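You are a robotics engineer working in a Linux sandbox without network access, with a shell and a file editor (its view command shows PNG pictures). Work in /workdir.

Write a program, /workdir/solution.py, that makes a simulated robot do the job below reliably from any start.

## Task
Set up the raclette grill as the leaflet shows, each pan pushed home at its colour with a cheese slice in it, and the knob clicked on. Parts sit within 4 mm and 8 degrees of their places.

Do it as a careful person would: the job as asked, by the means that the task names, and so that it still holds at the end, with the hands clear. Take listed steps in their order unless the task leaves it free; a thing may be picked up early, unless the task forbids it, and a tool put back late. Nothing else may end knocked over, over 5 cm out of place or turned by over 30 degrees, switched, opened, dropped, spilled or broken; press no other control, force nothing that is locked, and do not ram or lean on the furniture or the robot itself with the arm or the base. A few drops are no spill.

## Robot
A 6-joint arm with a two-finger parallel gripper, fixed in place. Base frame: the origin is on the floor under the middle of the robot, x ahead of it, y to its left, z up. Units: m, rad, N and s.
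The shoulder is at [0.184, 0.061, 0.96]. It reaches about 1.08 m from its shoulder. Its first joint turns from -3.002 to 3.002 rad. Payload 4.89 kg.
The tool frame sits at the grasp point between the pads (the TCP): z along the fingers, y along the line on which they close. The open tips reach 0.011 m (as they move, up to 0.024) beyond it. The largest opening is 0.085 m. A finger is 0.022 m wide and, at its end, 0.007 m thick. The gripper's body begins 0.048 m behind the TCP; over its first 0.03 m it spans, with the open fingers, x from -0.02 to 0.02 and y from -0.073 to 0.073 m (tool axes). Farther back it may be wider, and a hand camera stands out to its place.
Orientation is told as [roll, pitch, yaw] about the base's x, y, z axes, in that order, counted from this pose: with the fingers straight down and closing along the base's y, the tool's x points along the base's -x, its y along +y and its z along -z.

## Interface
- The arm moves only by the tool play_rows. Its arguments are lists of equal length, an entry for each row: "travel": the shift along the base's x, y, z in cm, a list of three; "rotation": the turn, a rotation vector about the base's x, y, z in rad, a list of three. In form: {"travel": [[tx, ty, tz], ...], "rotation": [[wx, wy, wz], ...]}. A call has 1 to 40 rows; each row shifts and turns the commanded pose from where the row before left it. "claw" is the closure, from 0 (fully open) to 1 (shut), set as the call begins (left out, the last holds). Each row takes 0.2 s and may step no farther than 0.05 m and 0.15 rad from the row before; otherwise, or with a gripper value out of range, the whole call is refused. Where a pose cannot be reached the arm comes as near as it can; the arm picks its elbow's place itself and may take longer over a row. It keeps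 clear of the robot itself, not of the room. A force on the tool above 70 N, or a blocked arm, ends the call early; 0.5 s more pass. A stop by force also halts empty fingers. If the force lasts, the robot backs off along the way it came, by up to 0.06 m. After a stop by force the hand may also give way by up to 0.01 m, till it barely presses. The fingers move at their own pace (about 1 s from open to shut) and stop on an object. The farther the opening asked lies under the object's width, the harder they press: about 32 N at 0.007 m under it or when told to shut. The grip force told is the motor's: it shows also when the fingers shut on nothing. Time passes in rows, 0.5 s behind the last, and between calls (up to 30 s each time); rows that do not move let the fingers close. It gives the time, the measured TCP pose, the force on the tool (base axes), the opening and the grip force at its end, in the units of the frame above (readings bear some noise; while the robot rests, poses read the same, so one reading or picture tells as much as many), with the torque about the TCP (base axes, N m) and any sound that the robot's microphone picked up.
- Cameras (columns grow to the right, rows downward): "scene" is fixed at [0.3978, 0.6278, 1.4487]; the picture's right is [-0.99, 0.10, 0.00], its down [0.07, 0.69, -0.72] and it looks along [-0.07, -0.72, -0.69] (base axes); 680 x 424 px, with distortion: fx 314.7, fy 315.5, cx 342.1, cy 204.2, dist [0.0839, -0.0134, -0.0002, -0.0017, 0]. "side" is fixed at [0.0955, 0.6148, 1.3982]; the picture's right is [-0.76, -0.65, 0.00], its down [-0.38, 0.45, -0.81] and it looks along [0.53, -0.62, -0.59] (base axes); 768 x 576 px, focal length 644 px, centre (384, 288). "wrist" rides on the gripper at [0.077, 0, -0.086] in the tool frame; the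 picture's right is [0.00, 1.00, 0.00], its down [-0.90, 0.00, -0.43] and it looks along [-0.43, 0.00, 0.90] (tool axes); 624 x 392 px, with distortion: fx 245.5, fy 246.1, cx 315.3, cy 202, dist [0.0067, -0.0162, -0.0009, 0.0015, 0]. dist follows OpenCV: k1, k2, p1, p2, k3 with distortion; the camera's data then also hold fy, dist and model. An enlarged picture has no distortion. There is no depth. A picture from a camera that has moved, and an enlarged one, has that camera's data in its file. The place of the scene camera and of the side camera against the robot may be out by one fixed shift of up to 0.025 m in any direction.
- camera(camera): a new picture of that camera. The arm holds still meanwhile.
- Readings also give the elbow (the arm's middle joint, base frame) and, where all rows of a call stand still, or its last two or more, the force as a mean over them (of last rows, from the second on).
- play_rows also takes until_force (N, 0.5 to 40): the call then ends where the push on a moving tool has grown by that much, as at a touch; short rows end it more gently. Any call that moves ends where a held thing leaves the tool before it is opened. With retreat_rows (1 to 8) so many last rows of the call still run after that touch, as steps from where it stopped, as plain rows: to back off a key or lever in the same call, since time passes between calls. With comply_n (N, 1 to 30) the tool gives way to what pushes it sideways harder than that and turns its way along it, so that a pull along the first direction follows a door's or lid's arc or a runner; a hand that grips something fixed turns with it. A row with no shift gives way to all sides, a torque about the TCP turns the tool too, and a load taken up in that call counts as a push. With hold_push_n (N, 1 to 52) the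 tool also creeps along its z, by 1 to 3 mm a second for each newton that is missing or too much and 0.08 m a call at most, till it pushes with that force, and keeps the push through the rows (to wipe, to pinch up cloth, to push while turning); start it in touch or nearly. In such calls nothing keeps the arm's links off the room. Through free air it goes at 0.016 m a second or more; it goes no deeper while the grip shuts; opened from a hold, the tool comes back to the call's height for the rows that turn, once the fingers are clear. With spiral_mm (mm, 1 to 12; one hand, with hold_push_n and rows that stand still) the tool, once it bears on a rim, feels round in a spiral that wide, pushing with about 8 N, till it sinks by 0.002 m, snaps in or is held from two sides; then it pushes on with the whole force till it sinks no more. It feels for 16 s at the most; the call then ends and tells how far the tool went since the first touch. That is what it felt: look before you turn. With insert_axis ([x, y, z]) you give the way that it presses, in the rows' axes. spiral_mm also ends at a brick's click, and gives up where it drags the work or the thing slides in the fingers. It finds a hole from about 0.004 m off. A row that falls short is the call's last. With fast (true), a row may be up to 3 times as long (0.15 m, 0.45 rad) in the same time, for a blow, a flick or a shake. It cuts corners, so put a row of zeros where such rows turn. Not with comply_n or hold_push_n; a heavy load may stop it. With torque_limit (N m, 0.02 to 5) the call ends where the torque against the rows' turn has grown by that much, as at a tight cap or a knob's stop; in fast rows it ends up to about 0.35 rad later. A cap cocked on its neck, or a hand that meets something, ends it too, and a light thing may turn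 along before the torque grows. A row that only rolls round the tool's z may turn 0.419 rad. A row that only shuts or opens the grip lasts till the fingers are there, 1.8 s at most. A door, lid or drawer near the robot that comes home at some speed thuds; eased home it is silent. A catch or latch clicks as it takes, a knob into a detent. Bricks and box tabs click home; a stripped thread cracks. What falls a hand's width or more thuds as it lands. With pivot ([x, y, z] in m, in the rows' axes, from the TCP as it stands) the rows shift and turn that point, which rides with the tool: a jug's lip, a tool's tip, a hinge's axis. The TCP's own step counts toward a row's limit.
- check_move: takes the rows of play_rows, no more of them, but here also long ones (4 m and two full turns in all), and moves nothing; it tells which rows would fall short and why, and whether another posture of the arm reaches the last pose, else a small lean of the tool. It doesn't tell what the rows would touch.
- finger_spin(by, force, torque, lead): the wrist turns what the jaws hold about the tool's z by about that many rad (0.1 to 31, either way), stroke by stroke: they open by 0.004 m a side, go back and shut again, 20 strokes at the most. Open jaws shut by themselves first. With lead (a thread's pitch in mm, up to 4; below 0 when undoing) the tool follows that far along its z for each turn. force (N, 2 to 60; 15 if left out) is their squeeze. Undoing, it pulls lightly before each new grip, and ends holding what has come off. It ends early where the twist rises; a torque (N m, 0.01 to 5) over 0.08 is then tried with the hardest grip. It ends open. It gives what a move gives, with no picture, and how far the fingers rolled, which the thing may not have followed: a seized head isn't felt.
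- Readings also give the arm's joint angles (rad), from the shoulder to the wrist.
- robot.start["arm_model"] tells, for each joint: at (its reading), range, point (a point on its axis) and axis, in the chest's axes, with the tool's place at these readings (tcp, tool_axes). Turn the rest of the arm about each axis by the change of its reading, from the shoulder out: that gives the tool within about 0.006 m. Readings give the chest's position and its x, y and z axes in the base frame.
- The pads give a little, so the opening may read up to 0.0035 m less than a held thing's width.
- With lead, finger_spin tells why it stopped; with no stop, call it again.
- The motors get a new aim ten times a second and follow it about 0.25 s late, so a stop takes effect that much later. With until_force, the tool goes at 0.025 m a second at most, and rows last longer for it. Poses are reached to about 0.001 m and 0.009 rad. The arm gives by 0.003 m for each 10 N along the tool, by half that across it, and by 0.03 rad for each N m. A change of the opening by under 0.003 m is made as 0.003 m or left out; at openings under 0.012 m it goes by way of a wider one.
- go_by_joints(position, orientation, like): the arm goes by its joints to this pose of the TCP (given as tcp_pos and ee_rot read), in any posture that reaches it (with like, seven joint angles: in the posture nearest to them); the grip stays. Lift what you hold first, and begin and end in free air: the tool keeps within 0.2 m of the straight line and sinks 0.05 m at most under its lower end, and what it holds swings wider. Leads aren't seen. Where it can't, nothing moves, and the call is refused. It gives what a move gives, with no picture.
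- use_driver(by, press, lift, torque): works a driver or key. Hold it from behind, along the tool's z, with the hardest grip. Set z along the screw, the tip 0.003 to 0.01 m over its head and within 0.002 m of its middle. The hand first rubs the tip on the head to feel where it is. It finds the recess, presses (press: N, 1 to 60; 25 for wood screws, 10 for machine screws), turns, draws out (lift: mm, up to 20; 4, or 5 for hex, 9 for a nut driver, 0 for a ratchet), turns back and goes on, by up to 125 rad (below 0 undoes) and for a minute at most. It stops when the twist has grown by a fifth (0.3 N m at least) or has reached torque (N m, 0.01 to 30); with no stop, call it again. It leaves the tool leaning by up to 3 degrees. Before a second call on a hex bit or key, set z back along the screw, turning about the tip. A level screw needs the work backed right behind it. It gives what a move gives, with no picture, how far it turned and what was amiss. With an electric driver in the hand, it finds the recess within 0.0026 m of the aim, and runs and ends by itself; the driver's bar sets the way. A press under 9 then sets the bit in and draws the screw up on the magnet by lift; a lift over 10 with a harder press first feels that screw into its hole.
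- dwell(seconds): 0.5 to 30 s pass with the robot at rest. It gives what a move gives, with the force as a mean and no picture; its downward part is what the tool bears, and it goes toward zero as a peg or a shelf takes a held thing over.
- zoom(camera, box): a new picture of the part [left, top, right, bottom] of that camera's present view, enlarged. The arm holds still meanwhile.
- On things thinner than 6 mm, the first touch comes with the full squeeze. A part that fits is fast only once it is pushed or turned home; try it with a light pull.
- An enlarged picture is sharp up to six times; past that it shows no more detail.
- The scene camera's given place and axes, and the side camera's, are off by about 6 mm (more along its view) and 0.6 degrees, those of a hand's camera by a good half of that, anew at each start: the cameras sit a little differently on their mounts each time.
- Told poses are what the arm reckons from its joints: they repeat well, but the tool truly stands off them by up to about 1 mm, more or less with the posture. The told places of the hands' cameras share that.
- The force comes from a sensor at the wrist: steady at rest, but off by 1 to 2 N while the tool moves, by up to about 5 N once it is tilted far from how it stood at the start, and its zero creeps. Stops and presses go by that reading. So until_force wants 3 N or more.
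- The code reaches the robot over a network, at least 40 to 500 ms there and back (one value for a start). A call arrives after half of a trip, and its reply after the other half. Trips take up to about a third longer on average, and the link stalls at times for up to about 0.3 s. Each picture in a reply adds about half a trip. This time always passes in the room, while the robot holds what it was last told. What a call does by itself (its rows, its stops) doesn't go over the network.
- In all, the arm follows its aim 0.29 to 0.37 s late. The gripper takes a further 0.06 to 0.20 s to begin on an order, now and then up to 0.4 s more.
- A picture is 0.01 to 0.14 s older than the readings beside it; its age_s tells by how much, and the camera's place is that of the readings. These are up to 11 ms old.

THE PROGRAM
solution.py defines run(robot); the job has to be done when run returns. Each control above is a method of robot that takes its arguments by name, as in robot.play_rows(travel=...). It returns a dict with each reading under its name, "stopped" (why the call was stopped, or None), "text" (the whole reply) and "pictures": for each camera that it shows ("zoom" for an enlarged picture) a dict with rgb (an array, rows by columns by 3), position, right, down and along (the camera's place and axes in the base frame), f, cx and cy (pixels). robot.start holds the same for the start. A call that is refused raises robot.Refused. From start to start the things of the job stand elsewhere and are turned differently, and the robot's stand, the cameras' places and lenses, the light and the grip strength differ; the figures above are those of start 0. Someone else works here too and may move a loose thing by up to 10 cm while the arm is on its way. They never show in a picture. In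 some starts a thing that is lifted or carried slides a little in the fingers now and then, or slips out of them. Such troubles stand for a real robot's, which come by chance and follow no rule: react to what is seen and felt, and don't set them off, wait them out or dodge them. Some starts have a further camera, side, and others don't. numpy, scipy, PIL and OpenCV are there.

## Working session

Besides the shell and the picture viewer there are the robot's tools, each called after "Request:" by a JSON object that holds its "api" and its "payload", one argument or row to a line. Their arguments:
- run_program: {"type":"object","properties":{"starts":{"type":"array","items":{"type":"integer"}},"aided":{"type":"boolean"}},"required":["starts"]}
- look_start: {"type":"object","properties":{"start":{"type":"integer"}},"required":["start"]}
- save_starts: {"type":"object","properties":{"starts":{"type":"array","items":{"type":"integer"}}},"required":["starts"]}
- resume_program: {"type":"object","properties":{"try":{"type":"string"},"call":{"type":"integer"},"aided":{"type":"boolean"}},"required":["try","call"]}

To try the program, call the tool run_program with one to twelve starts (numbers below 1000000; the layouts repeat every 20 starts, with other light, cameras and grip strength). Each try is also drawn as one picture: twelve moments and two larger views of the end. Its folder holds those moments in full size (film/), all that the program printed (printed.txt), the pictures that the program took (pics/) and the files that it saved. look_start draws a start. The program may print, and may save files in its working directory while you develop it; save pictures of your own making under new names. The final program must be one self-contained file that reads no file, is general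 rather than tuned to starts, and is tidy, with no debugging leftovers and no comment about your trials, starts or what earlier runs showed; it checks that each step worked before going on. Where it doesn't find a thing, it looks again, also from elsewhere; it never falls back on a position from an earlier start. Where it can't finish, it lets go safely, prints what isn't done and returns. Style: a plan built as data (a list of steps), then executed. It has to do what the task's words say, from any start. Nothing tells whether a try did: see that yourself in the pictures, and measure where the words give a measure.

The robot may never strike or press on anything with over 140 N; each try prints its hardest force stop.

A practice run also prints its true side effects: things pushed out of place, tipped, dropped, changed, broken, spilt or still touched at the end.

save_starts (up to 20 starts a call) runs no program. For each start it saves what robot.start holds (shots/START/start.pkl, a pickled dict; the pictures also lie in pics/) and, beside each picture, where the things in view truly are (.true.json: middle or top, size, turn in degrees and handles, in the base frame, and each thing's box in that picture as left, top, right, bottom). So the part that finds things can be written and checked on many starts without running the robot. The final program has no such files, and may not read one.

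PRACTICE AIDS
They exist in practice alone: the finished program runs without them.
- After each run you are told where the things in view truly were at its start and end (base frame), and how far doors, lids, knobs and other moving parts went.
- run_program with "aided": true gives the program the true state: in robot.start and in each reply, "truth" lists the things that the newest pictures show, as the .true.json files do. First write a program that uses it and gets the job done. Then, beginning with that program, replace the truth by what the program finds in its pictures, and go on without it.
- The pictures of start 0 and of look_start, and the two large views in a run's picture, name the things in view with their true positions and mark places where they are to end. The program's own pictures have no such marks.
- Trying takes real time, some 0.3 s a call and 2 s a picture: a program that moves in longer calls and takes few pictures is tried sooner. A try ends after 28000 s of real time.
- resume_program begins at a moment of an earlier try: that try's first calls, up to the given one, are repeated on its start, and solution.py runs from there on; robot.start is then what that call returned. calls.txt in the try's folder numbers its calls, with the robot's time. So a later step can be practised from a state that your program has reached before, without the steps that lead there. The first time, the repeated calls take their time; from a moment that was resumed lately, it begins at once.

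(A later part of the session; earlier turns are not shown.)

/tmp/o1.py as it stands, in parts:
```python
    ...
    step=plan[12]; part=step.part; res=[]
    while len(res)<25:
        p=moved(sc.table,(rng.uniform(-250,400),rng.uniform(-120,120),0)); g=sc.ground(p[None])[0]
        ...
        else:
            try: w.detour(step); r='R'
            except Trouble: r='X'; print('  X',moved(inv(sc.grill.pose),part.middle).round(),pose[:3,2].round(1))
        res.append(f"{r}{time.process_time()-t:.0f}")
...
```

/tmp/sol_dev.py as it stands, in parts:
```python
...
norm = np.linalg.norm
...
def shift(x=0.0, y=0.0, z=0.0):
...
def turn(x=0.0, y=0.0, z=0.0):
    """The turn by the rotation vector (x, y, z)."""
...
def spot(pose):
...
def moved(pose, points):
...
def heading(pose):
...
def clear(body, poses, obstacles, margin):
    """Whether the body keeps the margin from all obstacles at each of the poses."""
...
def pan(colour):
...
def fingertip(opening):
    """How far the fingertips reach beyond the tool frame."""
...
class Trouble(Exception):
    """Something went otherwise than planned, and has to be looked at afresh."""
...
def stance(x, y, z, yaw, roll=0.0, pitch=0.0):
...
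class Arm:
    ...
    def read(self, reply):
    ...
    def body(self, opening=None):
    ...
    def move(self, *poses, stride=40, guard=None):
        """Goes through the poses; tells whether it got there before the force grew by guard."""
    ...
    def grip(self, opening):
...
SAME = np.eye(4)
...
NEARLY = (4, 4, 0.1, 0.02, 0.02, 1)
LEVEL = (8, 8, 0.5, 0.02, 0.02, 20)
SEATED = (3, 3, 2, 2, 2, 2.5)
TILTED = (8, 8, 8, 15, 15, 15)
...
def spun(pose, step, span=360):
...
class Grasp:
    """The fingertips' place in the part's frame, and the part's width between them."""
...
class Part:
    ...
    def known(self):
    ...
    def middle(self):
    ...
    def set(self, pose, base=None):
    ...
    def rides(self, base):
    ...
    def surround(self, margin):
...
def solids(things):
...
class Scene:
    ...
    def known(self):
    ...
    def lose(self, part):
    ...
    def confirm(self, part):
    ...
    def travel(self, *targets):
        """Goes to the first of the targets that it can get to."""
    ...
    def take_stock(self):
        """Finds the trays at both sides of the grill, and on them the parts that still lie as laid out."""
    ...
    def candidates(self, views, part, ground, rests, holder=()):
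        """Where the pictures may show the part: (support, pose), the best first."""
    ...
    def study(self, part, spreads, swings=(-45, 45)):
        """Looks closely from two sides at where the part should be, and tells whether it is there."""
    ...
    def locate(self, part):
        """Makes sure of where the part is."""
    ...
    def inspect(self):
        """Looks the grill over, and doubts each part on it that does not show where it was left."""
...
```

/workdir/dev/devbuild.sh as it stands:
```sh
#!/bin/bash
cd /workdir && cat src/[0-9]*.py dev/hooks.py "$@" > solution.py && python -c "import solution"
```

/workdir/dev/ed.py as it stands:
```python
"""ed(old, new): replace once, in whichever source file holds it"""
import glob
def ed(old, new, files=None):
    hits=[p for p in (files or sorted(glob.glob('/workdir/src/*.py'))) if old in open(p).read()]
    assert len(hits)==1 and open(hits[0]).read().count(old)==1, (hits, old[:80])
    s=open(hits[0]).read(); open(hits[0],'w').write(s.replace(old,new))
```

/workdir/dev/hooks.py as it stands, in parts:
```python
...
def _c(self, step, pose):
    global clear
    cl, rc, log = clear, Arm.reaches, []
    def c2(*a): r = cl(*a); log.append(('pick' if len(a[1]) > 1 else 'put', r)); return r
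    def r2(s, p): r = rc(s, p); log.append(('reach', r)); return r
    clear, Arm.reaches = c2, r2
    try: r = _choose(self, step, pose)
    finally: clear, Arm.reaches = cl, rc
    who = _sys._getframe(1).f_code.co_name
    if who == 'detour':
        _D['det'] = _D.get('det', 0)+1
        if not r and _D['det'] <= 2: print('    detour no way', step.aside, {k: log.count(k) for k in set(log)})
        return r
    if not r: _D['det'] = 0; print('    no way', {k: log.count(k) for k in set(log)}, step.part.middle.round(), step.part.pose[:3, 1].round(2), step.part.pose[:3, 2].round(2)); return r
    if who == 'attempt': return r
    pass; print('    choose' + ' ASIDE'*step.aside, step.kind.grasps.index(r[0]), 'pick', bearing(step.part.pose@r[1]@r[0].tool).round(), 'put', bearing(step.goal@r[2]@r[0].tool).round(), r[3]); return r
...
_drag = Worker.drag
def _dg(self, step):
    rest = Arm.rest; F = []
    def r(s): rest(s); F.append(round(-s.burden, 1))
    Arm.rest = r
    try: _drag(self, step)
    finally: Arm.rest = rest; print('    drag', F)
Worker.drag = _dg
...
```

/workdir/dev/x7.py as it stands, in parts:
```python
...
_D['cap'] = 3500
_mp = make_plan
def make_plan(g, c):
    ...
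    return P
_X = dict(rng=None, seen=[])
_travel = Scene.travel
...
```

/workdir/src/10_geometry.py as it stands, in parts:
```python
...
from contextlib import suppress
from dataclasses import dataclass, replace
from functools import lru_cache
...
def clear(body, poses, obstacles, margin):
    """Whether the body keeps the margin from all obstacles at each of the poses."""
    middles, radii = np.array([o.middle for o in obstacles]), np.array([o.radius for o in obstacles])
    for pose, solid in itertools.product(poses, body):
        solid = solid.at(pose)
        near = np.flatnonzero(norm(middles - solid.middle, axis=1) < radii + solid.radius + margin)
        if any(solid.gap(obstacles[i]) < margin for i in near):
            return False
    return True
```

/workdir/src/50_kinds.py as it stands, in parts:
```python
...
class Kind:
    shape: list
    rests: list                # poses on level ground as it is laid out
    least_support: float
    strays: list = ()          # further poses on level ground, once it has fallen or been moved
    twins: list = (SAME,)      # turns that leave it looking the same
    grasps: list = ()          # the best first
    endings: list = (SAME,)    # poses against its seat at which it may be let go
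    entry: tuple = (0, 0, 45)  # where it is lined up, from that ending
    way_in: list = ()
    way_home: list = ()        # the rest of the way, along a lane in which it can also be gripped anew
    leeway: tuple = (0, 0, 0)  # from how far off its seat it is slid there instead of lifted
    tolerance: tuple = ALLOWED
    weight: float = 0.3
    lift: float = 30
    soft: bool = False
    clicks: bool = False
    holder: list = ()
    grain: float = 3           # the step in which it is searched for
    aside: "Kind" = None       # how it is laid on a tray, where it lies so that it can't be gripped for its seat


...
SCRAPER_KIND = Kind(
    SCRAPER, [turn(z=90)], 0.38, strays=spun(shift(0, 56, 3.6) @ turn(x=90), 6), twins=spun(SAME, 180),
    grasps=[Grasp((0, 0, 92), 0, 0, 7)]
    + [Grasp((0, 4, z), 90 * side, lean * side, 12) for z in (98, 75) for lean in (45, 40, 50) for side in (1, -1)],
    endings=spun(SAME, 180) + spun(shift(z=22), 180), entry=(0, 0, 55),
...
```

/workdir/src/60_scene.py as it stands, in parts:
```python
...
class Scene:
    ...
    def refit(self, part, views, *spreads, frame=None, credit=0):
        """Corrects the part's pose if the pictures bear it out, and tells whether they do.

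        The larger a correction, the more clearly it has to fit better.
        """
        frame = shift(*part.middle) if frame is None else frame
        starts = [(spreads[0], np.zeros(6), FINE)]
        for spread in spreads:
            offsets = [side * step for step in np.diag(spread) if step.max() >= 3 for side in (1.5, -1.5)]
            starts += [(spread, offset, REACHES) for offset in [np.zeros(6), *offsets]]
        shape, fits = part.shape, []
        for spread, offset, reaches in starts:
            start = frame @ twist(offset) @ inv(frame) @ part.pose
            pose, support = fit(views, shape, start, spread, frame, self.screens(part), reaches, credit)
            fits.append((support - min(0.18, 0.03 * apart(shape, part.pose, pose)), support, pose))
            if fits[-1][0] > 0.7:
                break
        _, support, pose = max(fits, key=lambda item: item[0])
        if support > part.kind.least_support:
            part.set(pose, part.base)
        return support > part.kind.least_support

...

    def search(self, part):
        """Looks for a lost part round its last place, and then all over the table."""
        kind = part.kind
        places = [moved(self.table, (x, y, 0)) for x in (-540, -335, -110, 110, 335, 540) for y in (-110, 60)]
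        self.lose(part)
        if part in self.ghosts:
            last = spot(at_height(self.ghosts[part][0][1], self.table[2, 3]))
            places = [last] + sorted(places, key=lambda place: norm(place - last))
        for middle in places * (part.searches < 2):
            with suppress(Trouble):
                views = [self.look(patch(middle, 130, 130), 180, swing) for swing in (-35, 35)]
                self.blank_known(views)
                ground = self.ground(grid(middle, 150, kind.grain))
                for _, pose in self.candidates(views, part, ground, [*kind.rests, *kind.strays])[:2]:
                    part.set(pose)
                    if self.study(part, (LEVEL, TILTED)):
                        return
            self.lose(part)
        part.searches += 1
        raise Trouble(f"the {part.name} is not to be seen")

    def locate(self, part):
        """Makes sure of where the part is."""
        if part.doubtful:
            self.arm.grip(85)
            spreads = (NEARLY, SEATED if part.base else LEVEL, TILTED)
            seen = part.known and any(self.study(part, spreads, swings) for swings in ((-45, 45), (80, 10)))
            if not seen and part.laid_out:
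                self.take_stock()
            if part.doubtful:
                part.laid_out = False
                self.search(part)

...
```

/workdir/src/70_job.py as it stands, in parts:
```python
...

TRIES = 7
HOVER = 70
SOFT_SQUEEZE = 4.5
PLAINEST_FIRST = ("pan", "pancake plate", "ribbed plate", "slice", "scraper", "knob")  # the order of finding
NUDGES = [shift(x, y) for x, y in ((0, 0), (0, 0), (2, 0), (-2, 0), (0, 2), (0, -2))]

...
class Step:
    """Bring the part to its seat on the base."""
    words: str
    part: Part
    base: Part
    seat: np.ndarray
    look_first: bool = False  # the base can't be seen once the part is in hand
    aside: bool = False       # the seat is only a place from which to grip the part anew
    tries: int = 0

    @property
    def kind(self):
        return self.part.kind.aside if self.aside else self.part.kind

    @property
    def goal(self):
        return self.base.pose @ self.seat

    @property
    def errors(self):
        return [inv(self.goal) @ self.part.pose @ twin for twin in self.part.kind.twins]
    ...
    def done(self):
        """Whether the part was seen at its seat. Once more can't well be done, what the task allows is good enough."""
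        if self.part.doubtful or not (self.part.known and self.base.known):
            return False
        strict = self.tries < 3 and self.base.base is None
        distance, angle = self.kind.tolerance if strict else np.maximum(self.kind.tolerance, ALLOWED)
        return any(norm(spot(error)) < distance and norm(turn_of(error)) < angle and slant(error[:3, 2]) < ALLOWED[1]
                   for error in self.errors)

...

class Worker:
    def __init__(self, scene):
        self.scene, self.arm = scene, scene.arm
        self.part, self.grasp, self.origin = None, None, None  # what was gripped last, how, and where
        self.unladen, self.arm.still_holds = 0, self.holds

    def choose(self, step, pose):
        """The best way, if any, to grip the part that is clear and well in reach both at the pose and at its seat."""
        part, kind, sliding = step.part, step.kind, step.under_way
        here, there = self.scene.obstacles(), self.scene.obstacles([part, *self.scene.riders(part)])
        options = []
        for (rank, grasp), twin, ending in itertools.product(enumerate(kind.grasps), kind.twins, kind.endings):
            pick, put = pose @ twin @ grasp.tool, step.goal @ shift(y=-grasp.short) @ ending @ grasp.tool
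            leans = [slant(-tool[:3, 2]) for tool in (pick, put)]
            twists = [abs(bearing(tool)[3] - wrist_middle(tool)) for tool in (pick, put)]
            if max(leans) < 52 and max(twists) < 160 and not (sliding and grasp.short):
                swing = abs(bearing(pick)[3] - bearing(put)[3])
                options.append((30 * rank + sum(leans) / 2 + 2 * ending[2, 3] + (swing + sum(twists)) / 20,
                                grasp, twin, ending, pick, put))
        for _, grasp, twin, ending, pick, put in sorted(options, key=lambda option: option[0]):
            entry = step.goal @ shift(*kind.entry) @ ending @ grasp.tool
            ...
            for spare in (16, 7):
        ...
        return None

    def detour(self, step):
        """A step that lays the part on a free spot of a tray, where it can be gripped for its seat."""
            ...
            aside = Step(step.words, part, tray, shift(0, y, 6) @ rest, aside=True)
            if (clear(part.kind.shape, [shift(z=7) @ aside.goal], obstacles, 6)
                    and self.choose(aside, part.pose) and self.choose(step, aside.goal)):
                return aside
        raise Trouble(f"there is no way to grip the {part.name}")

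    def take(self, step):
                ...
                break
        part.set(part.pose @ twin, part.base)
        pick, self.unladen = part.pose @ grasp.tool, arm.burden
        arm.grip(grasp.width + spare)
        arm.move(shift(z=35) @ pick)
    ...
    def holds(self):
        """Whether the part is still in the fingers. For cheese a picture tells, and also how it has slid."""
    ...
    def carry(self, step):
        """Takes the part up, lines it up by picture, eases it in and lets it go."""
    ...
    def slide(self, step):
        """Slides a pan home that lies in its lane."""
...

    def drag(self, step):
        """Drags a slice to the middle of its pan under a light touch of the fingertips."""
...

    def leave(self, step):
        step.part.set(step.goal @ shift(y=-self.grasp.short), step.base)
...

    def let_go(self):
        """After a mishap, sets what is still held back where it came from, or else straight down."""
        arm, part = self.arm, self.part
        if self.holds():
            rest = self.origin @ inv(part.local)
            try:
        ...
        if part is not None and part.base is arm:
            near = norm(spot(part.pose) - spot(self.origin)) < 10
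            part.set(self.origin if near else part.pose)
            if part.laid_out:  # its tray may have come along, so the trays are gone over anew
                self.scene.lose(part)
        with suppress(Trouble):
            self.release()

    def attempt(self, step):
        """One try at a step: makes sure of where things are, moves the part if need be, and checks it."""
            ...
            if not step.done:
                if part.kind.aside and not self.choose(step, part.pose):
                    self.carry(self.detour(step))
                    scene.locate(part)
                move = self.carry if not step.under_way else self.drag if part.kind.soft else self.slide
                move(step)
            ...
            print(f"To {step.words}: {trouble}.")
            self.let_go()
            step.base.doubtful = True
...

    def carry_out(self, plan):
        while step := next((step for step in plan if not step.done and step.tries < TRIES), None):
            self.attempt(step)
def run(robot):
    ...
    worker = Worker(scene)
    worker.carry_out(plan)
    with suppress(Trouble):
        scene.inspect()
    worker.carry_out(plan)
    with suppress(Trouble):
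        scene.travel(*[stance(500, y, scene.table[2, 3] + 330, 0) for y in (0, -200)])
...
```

```bash
cd /workdir/dev; cat > /tmp/e2.py <<'EOF'
from ed import ed
ed('''    twins: list = (SAME,)      # turns''','''    tilted: tuple = TILTED     # how far it may lie off those poses, where it has come to rest on something
    twins: list = (SAME,)      # turns''')
ed('''strays=spun(shift(0, 56, 3.6) @ turn(x=90), 6), twins=spun(SAME, 180),
    grasps=''','''strays=spun(shift(0, 56, 3.6) @ turn(x=90), 6), tilted=(8, 8, 8, 15, 2.5, 15),
    twins=spun(SAME, 180), grasps=''')
ed('''grasps=[Grasp((0, 0, 92), 0, 0, 7)]
    + [Grasp((0, 4, z), 90 * side, lean * side, 12) for z in (98, 75) for lean in (45, 40, 50) for side in (1, -1)],''',
'''grasps=[Grasp((0, 0, 92), 0, 0, 7)] + [
        Grasp((0, 4, z), 90 * side, lean * side, 12) for z in (98, 75) for lean in (45, 40, 50) for side in (1, -1)],''')
ed("frame = shift(*part.middle) if frame is None else frame","frame = shift(*part.middle) @ turn(z=heading(part.pose)) if frame is None else frame")
ed('''            return False
        self.confirm(part)
        for rider''','''            return False
        for rider''')
ed('''    def search(self, part):''','''    def has_room(self, part, pose):
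        """Whether the part can be at the pose, and not inside another thing."""
        others = solids([(other.kind.shape, other.pose) for other in self.known()
                         if not (other.doubtful or other is part or other.rides(part))])
        return clear(part.kind.shape, [pose], [solid for solid in others if not isinstance(solid, Hollow)], -4)

    def search(self, part):''')
ed('''                for _, pose in self.candidates(views, part, ground, [*kind.rests, *kind.strays])[:2]:
                    part.set(pose)
                    if self.study(part, (LEVEL, TILTED)):
                        return
''','''                found = self.candidates(views, part, ground, [*kind.rests, *kind.strays])
                for pose in [pose for _, pose in found if self.has_room(part, shift(z=10) @ pose)][:2]:
                    part.set(pose)
                    if self.study(part, (LEVEL, kind.tilted)) and self.has_room(part, part.pose):
                        return self.confirm(part)
''')
ed('''            spreads = (NEARLY, SEATED if part.base else LEVEL, TILTED)
            seen = part.known and any(self.study(part, spreads, swings) for swings in ((-45, 45), (80, 10)))
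            if not seen and part.laid_out:
                self.take_stock()
''','''            spreads = (NEARLY, SEATED if part.base else LEVEL, part.kind.tilted)
            if part.known and any(self.study(part, spreads, swings) for swings in ((-45, 45), (80, 10))):
                self.confirm(part)
            elif part.laid_out:
                self.take_stock()
''')
ed('''    middles, radii = np.array([o.middle for o in obstacles]), np''','''    middles, radii = np.reshape([o.middle for o in obstacles], (-1, 3)), np''')
# job
ed("TRIES = 7\n","TRIES = (5, 9)  # for each step: before the next is taken up, and in all\n")
ed('''    tries: int = 0

    @property
    def kind(self):''','''    tries: int = 0
    tried: list = field(default_factory=list)  # the grasps and endings that were used

    @property
    def kind(self):''')
ed("import dataclass, replace","import dataclass, field, replace")
ed('''                options.append((30 * rank + sum(leans) / 2 + 2 * ending[2, 3] + (swing + sum(twists)) / 20,
                                grasp, twin, ending, pick, put))''','''                failures = sum(grasp is used and ending is ended for used, ended in step.tried)
                cost = 30 * rank + 40 * failures + sum(leans) / 2 + 2 * ending[2, 3] + (swing + sum(twists)) / 20
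                options.append((cost, grasp, twin, ending, pick, put))''')
ed('''        part.set(part.pose @ twin, part.base)
''','''        part.set(part.pose @ twin, part.base)
        step.tried.append((grasp, ending))
''')
ed('''            if (clear(part.kind.shape, [shift(z=7) @ aside.goal], obstacles, 6)
                    and self.choose(aside, part.pose) and self.choose(step, aside.goal)):
                return aside
        raise Trouble(f"there is no way to grip the {part.name}")
''','''            if clear(part.kind.shape, [shift(z=7) @ aside.goal], obstacles, 6) and self.choose(step, aside.goal):
                return aside
        raise Trouble(f"there is no room to lay the {part.name} aside")
''')
old=open('/workdir/src/70_job.py').read()
a=old.index('    def drag(self, step):'); b=old.index('    def leave(self')
ed(old[a:b],'''    def drag(self, part, way, touches):
        """Drags a flat part along the way under a light touch of the fingertips, at one of the tool poses."""
        arm = self.arm
        arm.grip(DRAG_OPENING)
        self.scene.travel(*[shift(z=25) @ touch for touch in touches])
        arm.rest()
        unladen, part.doubtful = arm.burden, True
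        arm.move(shift(z=-23.5) @ arm.pose, stride=2, guard=3)
        for _ in range(12):
            arm.move(shift(z=-0.4) @ arm.pose)
            arm.rest()
            if unladen - arm.burden > 2:
                break
        arm.move(shift(*way) @ arm.pose, stride=np.clip(norm(way) / 20, 1, 4), guard=5)
        arm.move(shift(z=25) @ arm.pose, stride=5)
        part.set(shift(*way) @ part.pose, part.base)

    def centre(self, step):
        """Drags a slice to the middle of its pan."""
        part = step.part
        self.drag(part, (moved(step.goal, (0, 0, 4)) - part.middle) * (1, 1, 0), touches(part, [0]))
        part.set(step.goal, step.base)

    def free(self, step):
        """Drags a part that lies too close beside something to be gripped, out into the open."""
        part, obstacles = step.part, self.scene.obstacles([step.part])
        for length, angle in itertools.product((40, 80, 120, 180), range(0, 360, 45)):
            way = moved(turn(z=heading(self.scene.grill.pose) + angle), (length, 0, 0))
            shifts = [shift(*way * share) for share in np.linspace(0, 1, length // 10)]
            usable = [touch for touch in touches(part, (0, 6, -6, 11, -11))
                      if clear(self.arm.body(DRAG_OPENING), [each @ touch for each in shifts], obstacles, 0.5)]
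            if (usable and clear(part.kind.shape, [each @ part.pose for each in shifts], obstacles, -2.5)
                    and self.choose(step, shifts[-1] @ part.pose)):
                return self.drag(part, way, usable)
        raise Trouble(f"there is no way to grip the {part.name}")

''')
ed('''class Worker:
''','''def touches(part, offsets):
    """Tool poses with the fingertips on a flat part, along its length, set off across it by the offsets."""
    return [stance(*part.middle + (0, 0, 4), heading(part.pose) + yaw) @ shift(offset, 0, -fingertip(DRAG_OPENING))
            for offset in offsets for yaw in (0, 180)]


class Worker:
''')
ed("SOFT_SQUEEZE = 4.5\n","SOFT_SQUEEZE = 4.5\nDRAG_OPENING = 14\n")
ed("def drag(self, part, way, touches):","def drag(self, part, way, places):")
ed("for touch in touches])\n        arm.rest()","for touch in places])\n        arm.rest()")
ed("    def let_go(self):","    def let_go(self, step):")
ed("self.let_go()","self.let_go(step)")
ed('''        if self.holds():
            rest = self.origin''','''        held = self.holds()
        if held:
            rest = self.origin''')
ed('''            near = norm(spot(part.pose) - spot(self.origin)) < 10
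            part.set(self.origin if near else part.pose)
            if part.laid_out:  # its tray may have come along, so the trays are gone over anew
                self.scene.lose(part)
''','''            self.settle(step)
''')
ed('''        held = self.holds()
        if held:
''','''        if self.holds():
''')
ed('''    def attempt(self, step):''','''    def settle(self, step):
        """Supposes that a part which has left the fingers lies straight below: at its seat, at its origin, or lost."""
        part = step.part
        for pose, base in ((self.origin, None), (step.goal, step.base)):
            if norm((spot(part.pose) - spot(pose))[:2]) < 15 and not part.laid_out:
                return part.set(pose, base)
        part.set(shift(z=self.scene.table[2, 3] - part.surround(0)[:, 2].min()) @ part.pose)
        self.scene.lose(part)

    def advance(self, step):
        """Makes the move that brings the part nearer to its seat."""
        part = step.part
        if step.under_way:
            return self.centre(step) if part.kind.soft else self.slide(step)
        if not part.kind.aside or self.choose(step, part.pose):
            return self.carry(step)
        aside = self.detour(step)
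        return self.carry(aside) if self.choose(aside, part.pose) else self.free(aside)

    def attempt(self, step):''')
old=open('/workdir/src/70_job.py').read()
a=old.index('                if part.kind.aside and not self.choose'); b=old.index('                scene.locate(part)\n        except')
ed(old[a:b],'                self.advance(step)\n')
ed('''    def carry_out(self, plan):
        while step := next((step for step in plan if not step.done and step.tries < TRIES), None):''','''    def carry_out(self, plan, tries):
        while step := next((step for step in plan if not step.done and step.tries < tries), None):''')
ed('''    worker.carry_out(plan)
    with suppress(Trouble):
        scene.inspect()
    worker.carry_out(plan)
''','''    worker.carry_out(plan, TRIES[0])
    with suppress(Trouble):
        scene.inspect()
    worker.carry_out(plan, TRIES[1])
''')
H=['/workdir/dev/hooks.py']
ed("if who == 'detour':","if who in ('detour', 'free'):",H)
ed("if who == 'attempt': return r","if who == 'advance': return r",H)
ed("def _dg(self, step):\n    rest = Arm.rest; F = []","def _dg(self, part, way, places):\n    rest = Arm.rest; F = []",H)
ed("try: _drag(self, step)","try: _drag(self, part, way, places)",H)
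ed("print('    drag', F)","print('    drag', way.round(), F)",H)
EOF
PYTHONPATH=/workdir/dev python /tmp/e2.py; export OMP_NUM_THREADS=1; python - <<'EOF'
import re
s=open('/tmp/o1.py').read()
s=s.replace("""            try: w.detour(step); r='R'
""","""            try:
                a=w.detour(step); r='R'
                if not w.choose(a,pose): w.drag=lambda p,way,u: print('  tug',way.round(),len(u)); w.free(a); r='T'
""").replace("len(res)<25","len(res)<40")
open('/tmp/o1.py','w').write(s)
EOF
PYTHONPATH=$PYTHONPATH:/workdir/dev timeout 550 python /tmp/o1.py
```

```text
1 [0, 0, 0, 0, 0, 0, 0, 0, 0, 0, 0, 0]
  X [192. -49.   4.] [-1.  0.  0.]
  X [125. -93.   4.] [-0.2  1.   0. ]
  tug [40.  1.  0.] 2
R0 D0 R0 R0 D0 D0 D0 D0 D0 X0 D0 R0 R0 D0 R0 D0 D0 D0 D0 R0 D0 D0 R0 D0 R0 R0 D0 R0 D0 R0 R0 R0 R0 R0 D0 X1 T0 D0 D0 R0
4 [0, 0, 0, 0, 0, 0, 0, 0, 0, 0, 0, 0]
  X [ 21. -92.   4.] [ 0.6 -0.8  0. ]
  tug [40.  3.  0.] 6
  tug [ 31. -26.   0.] 2
R1 D0 R1 R1 D0 R1 R1 X1 T1 R0 D0 D0 D0 D0 R0 D0 D0 D0 R0 R0 R0 D0 D0 D0 D0 R0 R0 R0 R0 D0 T0 R0 R0 D0 R0 D0 D0 D0 D0 R0
6 [0, 0, 0, 0, 0, 0, 0, 0, 0, 0, 0, 0]
  tug [ 29. -28.   0.] 7
  X [-75. -93.   4.] [-0.4 -0.9  0. ]
  tug [56. 58.  0.] 2
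  X [189.  58.   4.] [1.  0.1 0. ]
D0 R0 R0 D0 D0 R1 D0 D0 D0 R1 T1 X1 D0 R1 R1 R1 D0 D0 D0 D0 T1 R0 R0 D0 R0 R0 D0 R0 D0 X0 D0 D0 D0 D0 D0 D0 R0 R0 D0 D0
7 [0, 0, 0, 0, 0, 0, 0, 0, 0, 0, 0, 0]
  X [-17. -68.   4.] [ 0. -1.  0.]
  X [ 52. 112.   4.] [0.6 0.8 0. ]
  X [-95. -95.   4.] [0.3 1.  0. ]
  tug [28. 28.  0.] 6
  X [-111.   86.    4.] [0.1 1.  0. ]
  tug [28. 28.  0.] 3
D0 D0 D0 D0 D0 R0 R0 X1 R1 R0 D0 D0 D0 R1 D0 D0 R0 D0 D0 R1 D0 D0 R0 D0 X2 D0 D0 D0 D0 X1 R0 R1 T1 R0 R0 D0 X2 R0 D0 T1
```

```bash
cd /workdir/dev; cat > /tmp/e3.py <<'EOF'
from ed import ed
ed('''def touches(part, offsets):
    """Tool poses with the fingertips on a flat part, along its length, set off across it by the offsets."""
    return [stance(*part.middle + (0, 0, 4), heading(part.pose) + yaw) @ shift(offset, 0, -fingertip(DRAG_OPENING))
            for offset in offsets for yaw in (0, 180)]''','''def touches(part, along=(0,), across=(0,)):
    """Tool poses with the fingertips in a row along a flat part, set off from its middle."""
    return [stance(*part.middle + (0, 0, 4), heading(part.pose) + yaw) @ shift(x, y, -fingertip(DRAG_OPENING))
            for y, x, yaw in itertools.product(along, across, (0, 180))]''')
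ed("touches(part, [0])","touches(part)")
ed("touches(part, (0, 6, -6, 11, -11))","touches(part, (0, 40, -40), (0, 6, -6, 11, -11))")
ed('''            usable = [touch for touch in touches(part, (0, 40, -40), (0, 6, -6, 11, -11))
                      if clear(self.arm.body(DRAG_OPENING), [each @ touch for each in shifts], obstacles, 0.5)]
            if (usable and clear(part.kind.shape, [each @ part.pose for each in shifts], obstacles, -2.5)
                    and self.choose(step, shifts[-1] @ part.pose)):
                return self.drag(part, way, usable)
''','''            if clear(part.kind.shape, [each @ part.pose for each in shifts], obstacles, -2.5):
                places = [touch for touch in touches(part, (0, 40, -40), (0, 6, -6, 11, -11))
                          if clear(self.arm.body(DRAG_OPENING), [each @ touch for each in shifts], obstacles, 2.2)]
                if places and self.choose(step, shifts[-1] @ part.pose):
                    return self.drag(part, way, places)
''')
ed("[each @ touch for each in shifts], obstacles, 2.2)","[each @ touch for each in shifts], obstacles, 1)")
EOF
PYTHONPATH=/workdir/dev python /tmp/e3.py; export OMP_NUM_THREADS=1; PYTHONPATH=$PYTHONPATH:/workdir/dev timeout 550 python /tmp/o1.py | grep X; python - <<'EOF'
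s=open('/workdir/dev/x7.py').read()
a=s.index('_mp = make_plan'); b=s.index('_X = dict')
open('/workdir/dev/x8.py','w').write((s[:a]+s[b:]).replace('3500','4000'))
EOF
cd ..; dev/devbuild.sh dev/x8.py
```

```text
  X [192. -49.   4.] [-1.  0.  0.]
R0 D0 R1 R1 D0 D0 D0 D0 D0 X1 D0 R1 R1 D0 R0 D0 D0 D0 D0 R0 D0 D0 R0 D0 R0 R0 D0 R1 D0 R0 R0 R1 R1 R1 D0 T1 T1 D0 D0 R0
  X [189.  58.   4.] [1.  0.1 0. ]
D0 R1 R1 D0 D0 R1 D0 D0 D0 R1 T1 T1 D0 R1 R1 R1 D0 D0 D0 D0 T1 R1 R1 D0 R1 R1 D0 R1 D0 X1 D0 D0 D0 D0 D0 D0 R0 R0 D0 D0
  X [-17. -68.   4.] [ 0. -1.  0.]
  X [ 52. 112.   4.] [0.6 0.8 0. ]
  X [-111.   86.    4.] [0.1 1.  0. ]
D0 D0 D0 D0 D0 R1 R1 X1 R1 R0 D0 D0 D0 R1 D0 D0 R0 D0 D0 R1 D0 D0 R1 D0 X2 D0 D0 D0 D0 T1 R1 R0 T1 R1 R0 D0 X2 R0 D0 T1
```

Request:
{"api": "run_program", "payload": {
  "starts": [92,93,94,95,96,97,98,99]
}}

```text
start 92: the program ran to its end; ended at 2461 s after 1256 calls; force stops 0; side effects: none; picture: runs/027_start92/film.png
truly, at the start (base frame, m): raclette grill middle [0.503, 0.04, 0.784], turned -90.0 degrees; red raclette pan middle [0.379, 0.325, 0.755], turned 0.0 degrees; yellow raclette pan middle [0.458, 0.325, 0.755], turned 0.0 degrees; green raclette pan middle [0.537, 0.325, 0.755], turned 0.0 degrees; blue raclette pan middle [0.616, 0.325, 0.755], turned 0.0 degrees; raclette slice middle [0.393, 0.447, 0.771], turned -90.0 degrees; raclette slice middle [0.603, 0.447, 0.771], turned -90.0 degrees; raclette slice middle [0.463, 0.447, 0.771], turned -90.0 degrees; raclette slice middle [0.533, 0.447, 0.771], turned -90.0 degrees; ribbed plate middle [0.548, -0.25, 0.76], turned -90.0 degrees; pancake plate middle [0.412, -0.276, 0.76], turned 89.0 degrees; cheese scraper middle [0.562, -0.373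, 0.802], turned -90.0 degrees; cheese scraper middle [0.506, -0.373, 0.802], turned -90.0 degrees; cheese scraper middle [0.45, -0.373, 0.802], turned -90.0 degrees; cheese scraper middle [0.394, -0.373, 0.802], turned -90.0 degrees; heat knob middle [0.623, -0.37, 0.756], turned -90.0 degrees
truly, at the end (base frame, m): raclette grill middle [0.503, 0.04, 0.784], turned -90.0 degrees; red raclette pan middle [0.382, 0.311, 0.755], turned -30.0 degrees; yellow raclette pan middle [0.468, 0.075, 0.769], turned -90.0 degrees; green raclette pan middle [0.468, 0.006, 0.769], turned -90.0 degrees; blue raclette pan middle [0.468, -0.063, 0.769], turned -90.0 degrees; raclette slice middle [0.504, -0.065, 0.768], turned -90.0 degrees; raclette slice middle [0.4, 0.342, 0.754], turned -120.0 degrees; raclette slice middle [0.503, 0.006, 0.768], turned 180.0 degrees; raclette slice middle [0.503, 0.074, 0.768], turned -180.0 degrees; ribbed plate middle [0.504, 0.111, 0.828], turned -90.0 degrees; pancake plate middle [0.504, -0.028, 0.828], turned -90.0 degrees; cheese scraper middle [0.463, 0.196, 0.836], turned 0.0 degrees; cheese scraper middle [0.49, 0.195, 0.836], turned 0.0 degrees; cheese scraper middle [0.518, 0.196, 0.836], turned 0.0 degrees; cheese scraper middle [0.544, 0.194, 0.836], turned 0.0 degrees; heat knob middle [0.488, -0.115, 0.829], turned -89.0 degrees

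start 93: the program ran to its end; ended at 1924 s after 1196 calls; force stops 0; side effects: none; picture: runs/027_start93/film.png
truly, at the start (base frame, m): raclette grill middle [0.603, -0.01, 0.784], turned -90.0 degrees; red raclette pan middle [0.48, 0.272, 0.755], turned 0.0 degrees; yellow raclette pan middle [0.559, 0.272, 0.755], turned 0.0 degrees; green raclette pan middle [0.638, 0.272, 0.755], turned 0.0 degrees; blue raclette pan middle [0.717, 0.272, 0.755], turned 0.0 degrees; raclette slice middle [0.493, 0.394, 0.771], turned -90.0 degrees; raclette slice middle [0.703, 0.395, 0.771], turned -90.0 degrees; raclette slice middle [0.563, 0.394, 0.771], turned -90.0 degrees; raclette slice middle [0.633, 0.394, 0.771], turned -90.0 degrees; ribbed plate middle [0.648, -0.3, 0.76], turned -90.0 degrees; pancake plate middle [0.511, -0.3, 0.76], turned -90.0 degrees; cheese scraper middle [0.662, -0.423, 0.802], turned -90.0 degrees; cheese scraper middle [0.606, -0.423, 0.802], turned -90.0 degrees; cheese scraper middle [0.55, -0.423, 0.802], turned -90.0 degrees; cheese scraper middle [0.494, -0.423, 0.802], turned -90.0 degrees; heat knob middle [0.723, -0.42, 0.756], turned -90.0 degrees
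truly, at the end (base frame, m): raclette grill middle [0.603, -0.01, 0.784], turned -90.0 degrees; red raclette pan middle [0.567, 0.094, 0.769], turned -90.0 degrees; yellow raclette pan middle [0.566, 0.026, 0.769], turned -90.0 degrees; green raclette pan middle [0.568, -0.044, 0.769], turned -90.0 degrees; blue raclette pan middle [0.566, -0.113, 0.769], turned -90.0 degrees; raclette slice middle [0.601, -0.114, 0.768], turned -180.0 degrees; raclette slice middle [0.602, 0.093, 0.768], turned -180.0 degrees; raclette slice middle [0.603, -0.044, 0.768], turned -180.0 degrees; raclette slice middle [0.601, 0.024, 0.768], turned 179.0 degrees; ribbed plate middle [0.604, 0.06, 0.828], turned -90.0 degrees; pancake plate middle [0.603, -0.08, 0.828], turned -90.0 degrees; cheese scraper middle [0.563, 0.145, 0.836], turned 1.0 degrees; cheese scraper middle [0.59, 0.145, 0.836], turned 0.0 degrees; cheese scraper middle [0.615, 0.145, 0.836], turned 180.0 degrees; cheese scraper middle [0.493, -0.302, 0.755], turned 93.0 degrees; heat knob middle [0.587, -0.165, 0.829], turned -113.0 degrees

start 94: the program ran to its end; ended at 1926 s after 1209 calls; force stops 0; side effects: none; picture: runs/027_start94/film.png
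truly, at the start (base frame, m): raclette grill middle [0.542, 0.092, 0.784], turned -89.0 degrees; red raclette pan middle [0.43, 0.375, 0.755], turned 0.0 degrees; yellow raclette pan middle [0.509, 0.375, 0.755], turned 0.0 degrees; green raclette pan middle [0.588, 0.375, 0.755], turned 0.0 degrees; blue raclette pan middle [0.667, 0.374, 0.755], turned 0.0 degrees; raclette slice middle [0.443, 0.497, 0.771], turned -90.0 degrees; raclette slice middle [0.653, 0.497, 0.771], turned -90.0 degrees; raclette slice middle [0.513, 0.497, 0.771], turned -90.0 degrees; raclette slice middle [0.583, 0.497, 0.771], turned -90.0 degrees; ribbed plate middle [0.582, -0.197, 0.76], turned -90.0 degrees; pancake plate middle [0.445, -0.198, 0.76], turned -90.0 degrees; cheese scraper middle [0.599, -0.32, 0.802], turned -90.0 degrees; cheese scraper middle [0.543, -0.32, 0.802], turned -90.0 degrees; cheese scraper middle [0.487, -0.321, 0.802], turned -90.0 degrees; cheese scraper middle [0.431, -0.321, 0.802], turned -90.0 degrees; heat knob middle [0.675, -0.322, 0.756], turned 176.0 degrees
truly, at the end (base frame, m): raclette grill middle [0.542, 0.092, 0.784], turned -89.0 degrees; red raclette pan middle [0.504, 0.195, 0.769], turned -90.0 degrees; yellow raclette pan middle [0.506, 0.126, 0.769], turned -90.0 degrees; green raclette pan middle [0.507, 0.058, 0.769], turned -89.0 degrees; blue raclette pan middle [0.507, -0.012, 0.769], turned -90.0 degrees; raclette slice middle [0.542, -0.012, 0.768], turned -179.0 degrees; raclette slice middle [0.539, 0.196, 0.768], turned -180.0 degrees; raclette slice middle [0.542, 0.058, 0.768], turned -179.0 degrees; raclette slice middle [0.541, 0.125, 0.768], turned -180.0 degrees; ribbed plate middle [0.542, 0.162,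 0.828], turned -89.0 degrees; pancake plate middle [0.544, 0.023, 0.828], turned -89.0 degrees; cheese scraper middle [0.498, 0.248, 0.836], turned 1.0 degrees; cheese scraper middle [0.553, 0.248, 0.836], turned 1.0 degrees; cheese scraper middle [0.485, -0.221, 0.755], turned 99.0 degrees; cheese scraper middle [0.58, 0.247, 0.836], turned -180.0 degrees; heat knob middle [0.529, -0.063, 0.829], turned 177.0 degrees

start 95: the program ran to its end; ended at 1566 s after 966 calls; force stops 0; side effects: none; picture: runs/027_start95/film.png
truly, at the start (base frame, m): raclette grill middle [0.577, 0.153, 0.784], turned -90.0 degrees; red raclette pan middle [0.479, 0.425, 0.755], turned 0.0 degrees; yellow raclette pan middle [0.558, 0.425, 0.755], turned 0.0 degrees; green raclette pan middle [0.637, 0.425, 0.755], turned 0.0 degrees; blue raclette pan middle [0.716, 0.425, 0.755], turned 0.0 degrees; raclette slice middle [0.493, 0.547, 0.771], turned -90.0 degrees; raclette slice middle [0.703, 0.547, 0.771], turned -90.0 degrees; raclette slice middle [0.563, 0.547, 0.771], turned -90.0 degrees; raclette slice middle [0.633, 0.547, 0.771], turned -90.0 degrees; ribbed plate middle [0.648, -0.15, 0.76], turned -90.0 degrees; pancake plate middle [0.511, -0.15, 0.76], turned -90.0 degrees; cheese scraper middle [0.662, -0.273, 0.802], turned -90.0 degrees; cheese scraper middle [0.606, -0.273, 0.802], turned -90.0 degrees; cheese scraper middle [0.55, -0.273, 0.802], turned -90.0 degrees; cheese scraper middle [0.494, -0.273, 0.802], turned -90.0 degrees; heat knob middle [0.723, -0.27, 0.756], turned -90.0 degrees
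truly, at the end (base frame, m): raclette grill middle [0.577, 0.153, 0.784], turned -90.0 degrees; red raclette pan middle [0.54, 0.257, 0.769], turned -90.0 degrees; yellow raclette pan middle [0.54, 0.189, 0.769], turned -89.0 degrees; green raclette pan middle [0.541, 0.119, 0.769], turned -89.0 degrees; blue raclette pan middle [0.542, 0.051, 0.769], turned -90.0 degrees; raclette slice middle [0.578, 0.051, 0.768], turned 91.0 degrees; raclette slice middle [0.576, 0.258, 0.768], turned -180.0 degrees; raclette slice middle [0.576, 0.118, 0.768], turned -179.0 degrees; raclette slice middle [0.575, 0.189, 0.768], turned -179.0 degrees; ribbed plate middle [0.577, 0.224, 0.828], turned -90.0 degrees; pancake plate middle [0.578, 0.084, 0.828], turned -90.0 degrees; cheese scraper middle [0.536, 0.307, 0.836], turned 0.0 degrees; cheese scraper middle [0.665, -0.043, 0.743], turned 94.0 degrees; cheese scraper middle [0.589, 0.307, 0.836], turned 0.0 degrees; cheese scraper middle [0.617, 0.309, 0.836], turned 0.0 degrees; heat knob middle [0.563, -0.002, 0.829], turned -90.0 degrees

start 96: the program ran to its end; ended at 1435 s after 890 calls; force stops 0; side effects: none; picture: runs/027_start96/film.png
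truly, at the start (base frame, m): raclette grill middle [0.696, 0.043, 0.784], turned -93.0 degrees; red raclette pan middle [0.579, 0.325, 0.755], turned 0.0 degrees; yellow raclette pan middle [0.658, 0.325, 0.755], turned 0.0 degrees; green raclette pan middle [0.737, 0.325, 0.755], turned 0.0 degrees; blue raclette pan middle [0.816, 0.325, 0.755], turned 0.0 degrees; raclette slice middle [0.593, 0.447, 0.771], turned -90.0 degrees; raclette slice middle [0.803, 0.447, 0.771], turned -90.0 degrees; raclette slice middle [0.663, 0.447, 0.771], turned -90.0 degrees; raclette slice middle [0.733, 0.447, 0.771], turned -90.0 degrees; ribbed plate middle [0.748, -0.25, 0.76], turned -90.0 degrees; pancake plate middle [0.611, -0.25, 0.76], turned -90.0 degrees; cheese scraper middle [0.762, -0.373, 0.802], turned -90.0 degrees; cheese scraper middle [0.706, -0.373, 0.802], turned -90.0 degrees; cheese scraper middle [0.65, -0.373, 0.802], turned -90.0 degrees; cheese scraper middle [0.594, -0.373, 0.802], turned -90.0 degrees; heat knob middle [0.823, -0.37, 0.756], turned -90.0 degrees
truly, at the end (base frame, m): raclette grill middle [0.696, 0.043, 0.784], turned -93.0 degrees; red raclette pan middle [0.666, 0.148, 0.769], turned -93.0 degrees; yellow raclette pan middle [0.663, 0.079, 0.769], turned -92.0 degrees; green raclette pan middle [0.66, 0.011, 0.769], turned -93.0 degrees; blue raclette pan middle [0.656, -0.057, 0.769], turned -93.0 degrees; raclette slice middle [0.692, -0.058, 0.768], turned 87.0 degrees; raclette slice middle [0.701, 0.146, 0.768], turned 178.0 degrees; raclette slice middle [0.696, 0.008, 0.768], turned -94.0 degrees; raclette slice middle [0.698, 0.078, 0.768], turned 177.0 degrees; ribbed plate middle [0.701, 0.114, 0.828],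 turned -93.0 degrees; pancake plate middle [0.694, -0.025, 0.828], turned -93.0 degrees; cheese scraper middle [0.662, 0.201, 0.836], turned -3.0 degrees; cheese scraper middle [0.75, -0.142, 0.743], turned 89.0 degrees; cheese scraper middle [0.717, 0.196, 0.836], turned -3.0 degrees; cheese scraper middle [0.745, 0.198, 0.836], turned -3.0 degrees; heat knob middle [0.674, -0.111, 0.829], turned -94.0 degrees

start 97: the program ran to its end; ended at 1979 s after 1340 calls; force stops 0; side effects: none; picture: runs/027_start97/film.png
truly, at the start (base frame, m): raclette grill middle [0.645, 0.1, 0.784], turned -93.0 degrees; red raclette pan middle [0.529, 0.375, 0.755], turned 0.0 degrees; yellow raclette pan middle [0.608, 0.375, 0.755], turned 0.0 degrees; green raclette pan middle [0.687, 0.375, 0.755], turned 0.0 degrees; blue raclette pan middle [0.766, 0.375, 0.755], turned 0.0 degrees; raclette slice middle [0.543, 0.497, 0.771], turned -90.0 degrees; raclette slice middle [0.753, 0.497, 0.771], turned -90.0 degrees; raclette slice middle [0.613, 0.497, 0.771], turned -90.0 degrees; raclette slice middle [0.683, 0.497, 0.771], turned -90.0 degrees; ribbed plate middle [0.698, -0.2, 0.76], turned -90.0 degrees; pancake plate middle [0.561, -0.2, 0.76], turned -90.0 degrees; cheese scraper middle [0.712, -0.323, 0.802], turned -90.0 degrees; cheese scraper middle [0.656, -0.323, 0.802], turned -90.0 degrees; cheese scraper middle [0.6, -0.323, 0.802], turned -90.0 degrees; cheese scraper middle [0.544, -0.323, 0.802], turned -90.0 degrees; heat knob middle [0.773, -0.32, 0.756], turned -90.0 degrees
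truly, at the end (base frame, m): raclette grill middle [0.645, 0.1, 0.784], turned -93.0 degrees; red raclette pan middle [0.616, 0.206, 0.769], turned -93.0 degrees; yellow raclette pan middle [0.611, 0.136, 0.769], turned -93.0 degrees; green raclette pan middle [0.608, 0.068, 0.769], turned -93.0 degrees; blue raclette pan middle [0.604, -0.003, 0.769], turned -93.0 degrees; raclette slice middle [0.639, -0.004, 0.768], turned -93.0 degrees; raclette slice middle [0.65, 0.205, 0.768], turned 177.0 degrees; raclette slice middle [0.642, 0.066, 0.768], turned -94.0 degrees; raclette slice middle [0.646, 0.134, 0.768], turned 177.0 degrees; ribbed plate middle [0.649, 0.171, 0.828], turned -93.0 degrees; pancake plate middle [0.643, 0.031, 0.828], turned -93.0 degrees; cheese scraper middle [0.515, 0.021, 0.749], turned -146.0 degrees; cheese scraper middle [0.639, 0.255, 0.836], turned -3.0 degrees; cheese scraper middle [0.665, 0.256, 0.836], turned -3.0 degrees; cheese scraper middle [0.545, -0.056, 0.767], turned -93.0 degrees; heat knob middle [0.622, -0.054, 0.829], turned -92.0 degrees

start 98: the program ran to its end; ended at 1651 s after 1010 calls; force stops 0; side effects: none; picture: runs/027_start98/film.png
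truly, at the start (base frame, m): raclette grill middle [0.553, 0.09, 0.784], turned -90.0 degrees; red raclette pan middle [0.429, 0.375, 0.755], turned 0.0 degrees; yellow raclette pan middle [0.508, 0.375, 0.755], turned 0.0 degrees; green raclette pan middle [0.587, 0.375, 0.755], turned 0.0 degrees; blue raclette pan middle [0.666, 0.375, 0.755], turned 0.0 degrees; raclette slice middle [0.443, 0.497, 0.771], turned -90.0 degrees; raclette slice middle [0.653, 0.497, 0.771], turned -90.0 degrees; raclette slice middle [0.513, 0.497, 0.771], turned -90.0 degrees; raclette slice middle [0.583, 0.497, 0.771], turned -90.0 degrees; ribbed plate middle [0.598, -0.2, 0.76], turned -90.0 degrees; pancake plate middle [0.461, -0.2, 0.76], turned -90.0 degrees; cheese scraper middle [0.612, -0.323, 0.802], turned -90.0 degrees; cheese scraper middle [0.556, -0.323, 0.802], turned -90.0 degrees; cheese scraper middle [0.5, -0.323, 0.802], turned -90.0 degrees; cheese scraper middle [0.444, -0.323, 0.802], turned -90.0 degrees; heat knob middle [0.673, -0.32, 0.756], turned -90.0 degrees
truly, at the end (base frame, m): raclette grill middle [0.553, 0.09, 0.784], turned -90.0 degrees; red raclette pan middle [0.517, 0.194, 0.769], turned -90.0 degrees; yellow raclette pan middle [0.517, 0.125, 0.769], turned -90.0 degrees; green raclette pan middle [0.517, 0.056, 0.769], turned -90.0 degrees; blue raclette pan middle [0.517, -0.014, 0.769], turned -90.0 degrees; raclette slice middle [0.552, -0.015, 0.768], turned 180.0 degrees; raclette slice middle [0.552, 0.195, 0.768], turned -180.0 degrees; raclette slice middle [0.552, 0.055, 0.768], turned 180.0 degrees; raclette slice middle [0.552, 0.125, 0.768], turned -179.0 degrees; ribbed plate middle [0.554, 0.161, 0.828],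 turned -90.0 degrees; pancake plate middle [0.554, 0.021, 0.828], turned -90.0 degrees; cheese scraper middle [0.513, 0.246, 0.836], turned -180.0 degrees; cheese scraper middle [0.539, 0.244, 0.836], turned -180.0 degrees; cheese scraper middle [0.567, 0.245, 0.836], turned 180.0 degrees; cheese scraper middle [0.593, 0.244, 0.836], turned 0.0 degrees; heat knob middle [0.538, -0.065, 0.829], turned -90.0 degrees

start 99: the program ran to its end; ended at 1462 s after 850 calls; force stops 0; side effects: none; picture: runs/027_start99/film.png
truly, at the start (base frame, m): raclette grill middle [0.553, 0.09, 0.784], turned -90.0 degrees; red raclette pan middle [0.43, 0.375, 0.755], turned 0.0 degrees; yellow raclette pan middle [0.509, 0.375, 0.755], turned 0.0 degrees; green raclette pan middle [0.588, 0.375, 0.755], turned 0.0 degrees; blue raclette pan middle [0.667, 0.374, 0.755], turned 0.0 degrees; raclette slice middle [0.443, 0.497, 0.771], turned -90.0 degrees; raclette slice middle [0.653, 0.497, 0.771], turned -90.0 degrees; raclette slice middle [0.513, 0.497, 0.771], turned -90.0 degrees; raclette slice middle [0.583, 0.497, 0.771], turned -90.0 degrees; ribbed plate middle [0.598, -0.2, 0.76], turned -90.0 degrees; pancake plate middle [0.461, -0.2, 0.76], turned -90.0 degrees; cheese scraper middle [0.612, -0.323, 0.802], turned -90.0 degrees; cheese scraper middle [0.556, -0.323, 0.802], turned -90.0 degrees; cheese scraper middle [0.5, -0.323, 0.802], turned -90.0 degrees; cheese scraper middle [0.444, -0.323, 0.802], turned -90.0 degrees; heat knob middle [0.673, -0.32, 0.756], turned -90.0 degrees
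truly, at the end (base frame, m): raclette grill middle [0.553, 0.09, 0.784], turned -90.0 degrees; red raclette pan middle [0.516, 0.194, 0.769], turned -90.0 degrees; yellow raclette pan middle [0.518, 0.124, 0.769], turned -90.0 degrees; green raclette pan middle [0.515, 0.057, 0.769], turned -90.0 degrees; blue raclette pan middle [0.517, -0.014, 0.769], turned -90.0 degrees; raclette slice middle [0.552, -0.013, 0.768], turned -180.0 degrees; raclette slice middle [0.552, 0.194, 0.768], turned -179.0 degrees; raclette slice middle [0.55, 0.057, 0.768], turned 179.0 degrees; raclette slice middle [0.552, 0.124, 0.768], turned -180.0 degrees; ribbed plate middle [0.554, 0.161, 0.828], turned -90.0 degrees; pancake plate middle [0.554, 0.021, 0.828], turned -90.0 degrees; cheese scraper middle [0.512, 0.245, 0.836], turned 0.0 degrees; cheese scraper middle [0.539, 0.244, 0.836], turned -1.0 degrees; cheese scraper middle [0.567, 0.243, 0.836], turned 0.0 degrees; cheese scraper middle [0.593, 0.244, 0.836], turned 0.0 degrees; heat knob middle [0.538, -0.065, 0.829], turned -89.0 degrees
```

```bash
cd /workdir; grep -v '^$' runs/027_start92/printed.txt | sed -n '/lay a slice in the red pan try 1/,/ribbed plate on try 1/p' | grep -v "  stock [^r]" | cut -c1-190 | head -60
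```

```text
[680s] lay a slice in the red pan try 1
    choose 0 pick [594. 448. 801.   0.   0. -30.] put [399. 361. 788.   0.   0.  35.] 16
    fit take slice v[58] sup 0.88 d [-0.8 -0.5 -0. ] [ 0. -0. -0.] 
    weight 0.8 op 46.0 g 1.4
    fit holds slice v[59] sup 0.95 d [-1.   0.6  0.2] [-0.  -1.4  0. ] 
    fit carry red v[60] sup 0.86 d [-0.4  0.1 -0. ] [0.  0.  0.1] 
    fit study red v[61, 62] sup 0.69->0.69#1 d [-0.1 -0.   0. ] [ 0. -0. -0.] 
    fit study slice v[61, 62] sup 0.87 d [0.2 0.5 0. ] [ 0.  -0.  -0.2] 
    DONE [0.2 0.5 0. ] [ 0.  -0.  -0.2]
[742s] push the red pan home try 1
    fit study grill v[63, 64] sup 0.80 d [-0.1 -0.1 -0. ] [ 0. -0.  0.] 
    choose 0 pick [380. 277. 775.  90.  -0.  14.] put [419. 144. 789.  -0.   0.  14.] 16
    fit take red v[65] sup 0.82 d [ 0.  -0.2 -0. ] [-0.  0. -0.] 
    weight 0.2 op 15.9 g 35.1
      ! 787s stopped stopped in row 10: the held thing left the tool; the commanded pose is now the measured one [347.2 276.4 825.3]
To push the red pan home: it slipped out of the fingers.
[794s] lay a slice in the red pan try 2
    fit study grill v[66, 67] sup 0.74 d [-0.  0. -0.] [ 0. -0. -0.] 
    candidates red pan v[68, 69] [(0.66, [383.0, 312.0, 746.0], 0), (0.66, [383.0, 312.0, 746.0], 0), (0.66, [383.0, 312.0, 746.0], 0)] truth []
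    fit study red v[70, 71] sup 0.74 d [0.1 0.2 0.3] [-0.  -0.   0.2] 
    fit study slice v[70, 71] sup 0.65->0.67#8 d [1.1 2.1 0.4] [-0.  -0.   0.3] 
    move 1.0/5N free short [-0.2  0.1  0.3] F [1.2, 1.2, 2.7] op 13.6 g 0.0
    drag [-2. -2. -0.] [-0.1, -0.2, -0.5, -0.6, -0.2, -0.4, -0.3, 0.9, 1.0, 1.8, 2.0]
    fit study red v[72, 73] sup 0.73 d [-0.3  0.   0. ] [ 0.  -0.   0.2] 
    fit study slice v[72, 73] sup 0.59->0.62#6 d [ 0.5  0.8 -0.2] [-0.7  0.8  0.2] 
    DONE [-0.   0.9 -0.2] [-1.   0.4  0.2]
[904s] push the red pan home try 2
    fit study grill v[74, 75] sup 0.70 d [0. 0. 0.] [ 0. -0. -0.] 
    no way {('pick', False): 16} [383. 312. 756.] [ 0.5  0.9 -0. ] [-0.  0.  1.]
To push the red pan home: there is no way to grip the red pan.
    UNDONE [-167.8  -85.5  -13.2] [-0.  -0.  60.2]
[927s] push the red pan home try 3
    fit study grill v[76, 77] sup 0.75 d [ 0.  -0.1 -0. ] [ 0. -0. -0.] 
    no way {('pick', False): 16} [383. 312. 756.] [ 0.5  0.9 -0. ] [-0.  0.  1.]
To push the red pan home: there is no way to grip the red pan.
    UNDONE [-167.8  -85.5  -13.2] [-0.  -0.  60.2]
[944s] push the red pan home try 4
    fit study grill v[78, 79] sup 0.67->0.67#6 d [-0.  -0.  -0.1] [ 0.  -0.   0.1] 
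    no way {('pick', False): 16} [383. 312. 756.] [ 0.5  0.9 -0. ] [-0.  0.  1.]
To push the red pan home: there is no way to grip the red pan.
    UNDONE [-168.   -85.2  -13.1] [-0.  -0.  60.2]
[963s] push the red pan home try 5
    fit study grill v[80, 81] sup 0.79 d [ 0.1  0.2 -0. ] [0. 0. 0.] 
    no way {('pick', False): 16} [383. 312. 756.] [ 0.5  0.9 -0. ] [-0.  0.  1.]
To push the red pan home: there is no way to grip the red pan.
    UNDONE [-167.9  -85.2  -13.1] [-0.  -0.  60.2]
[979s] set the ribbed plate on try 1
```

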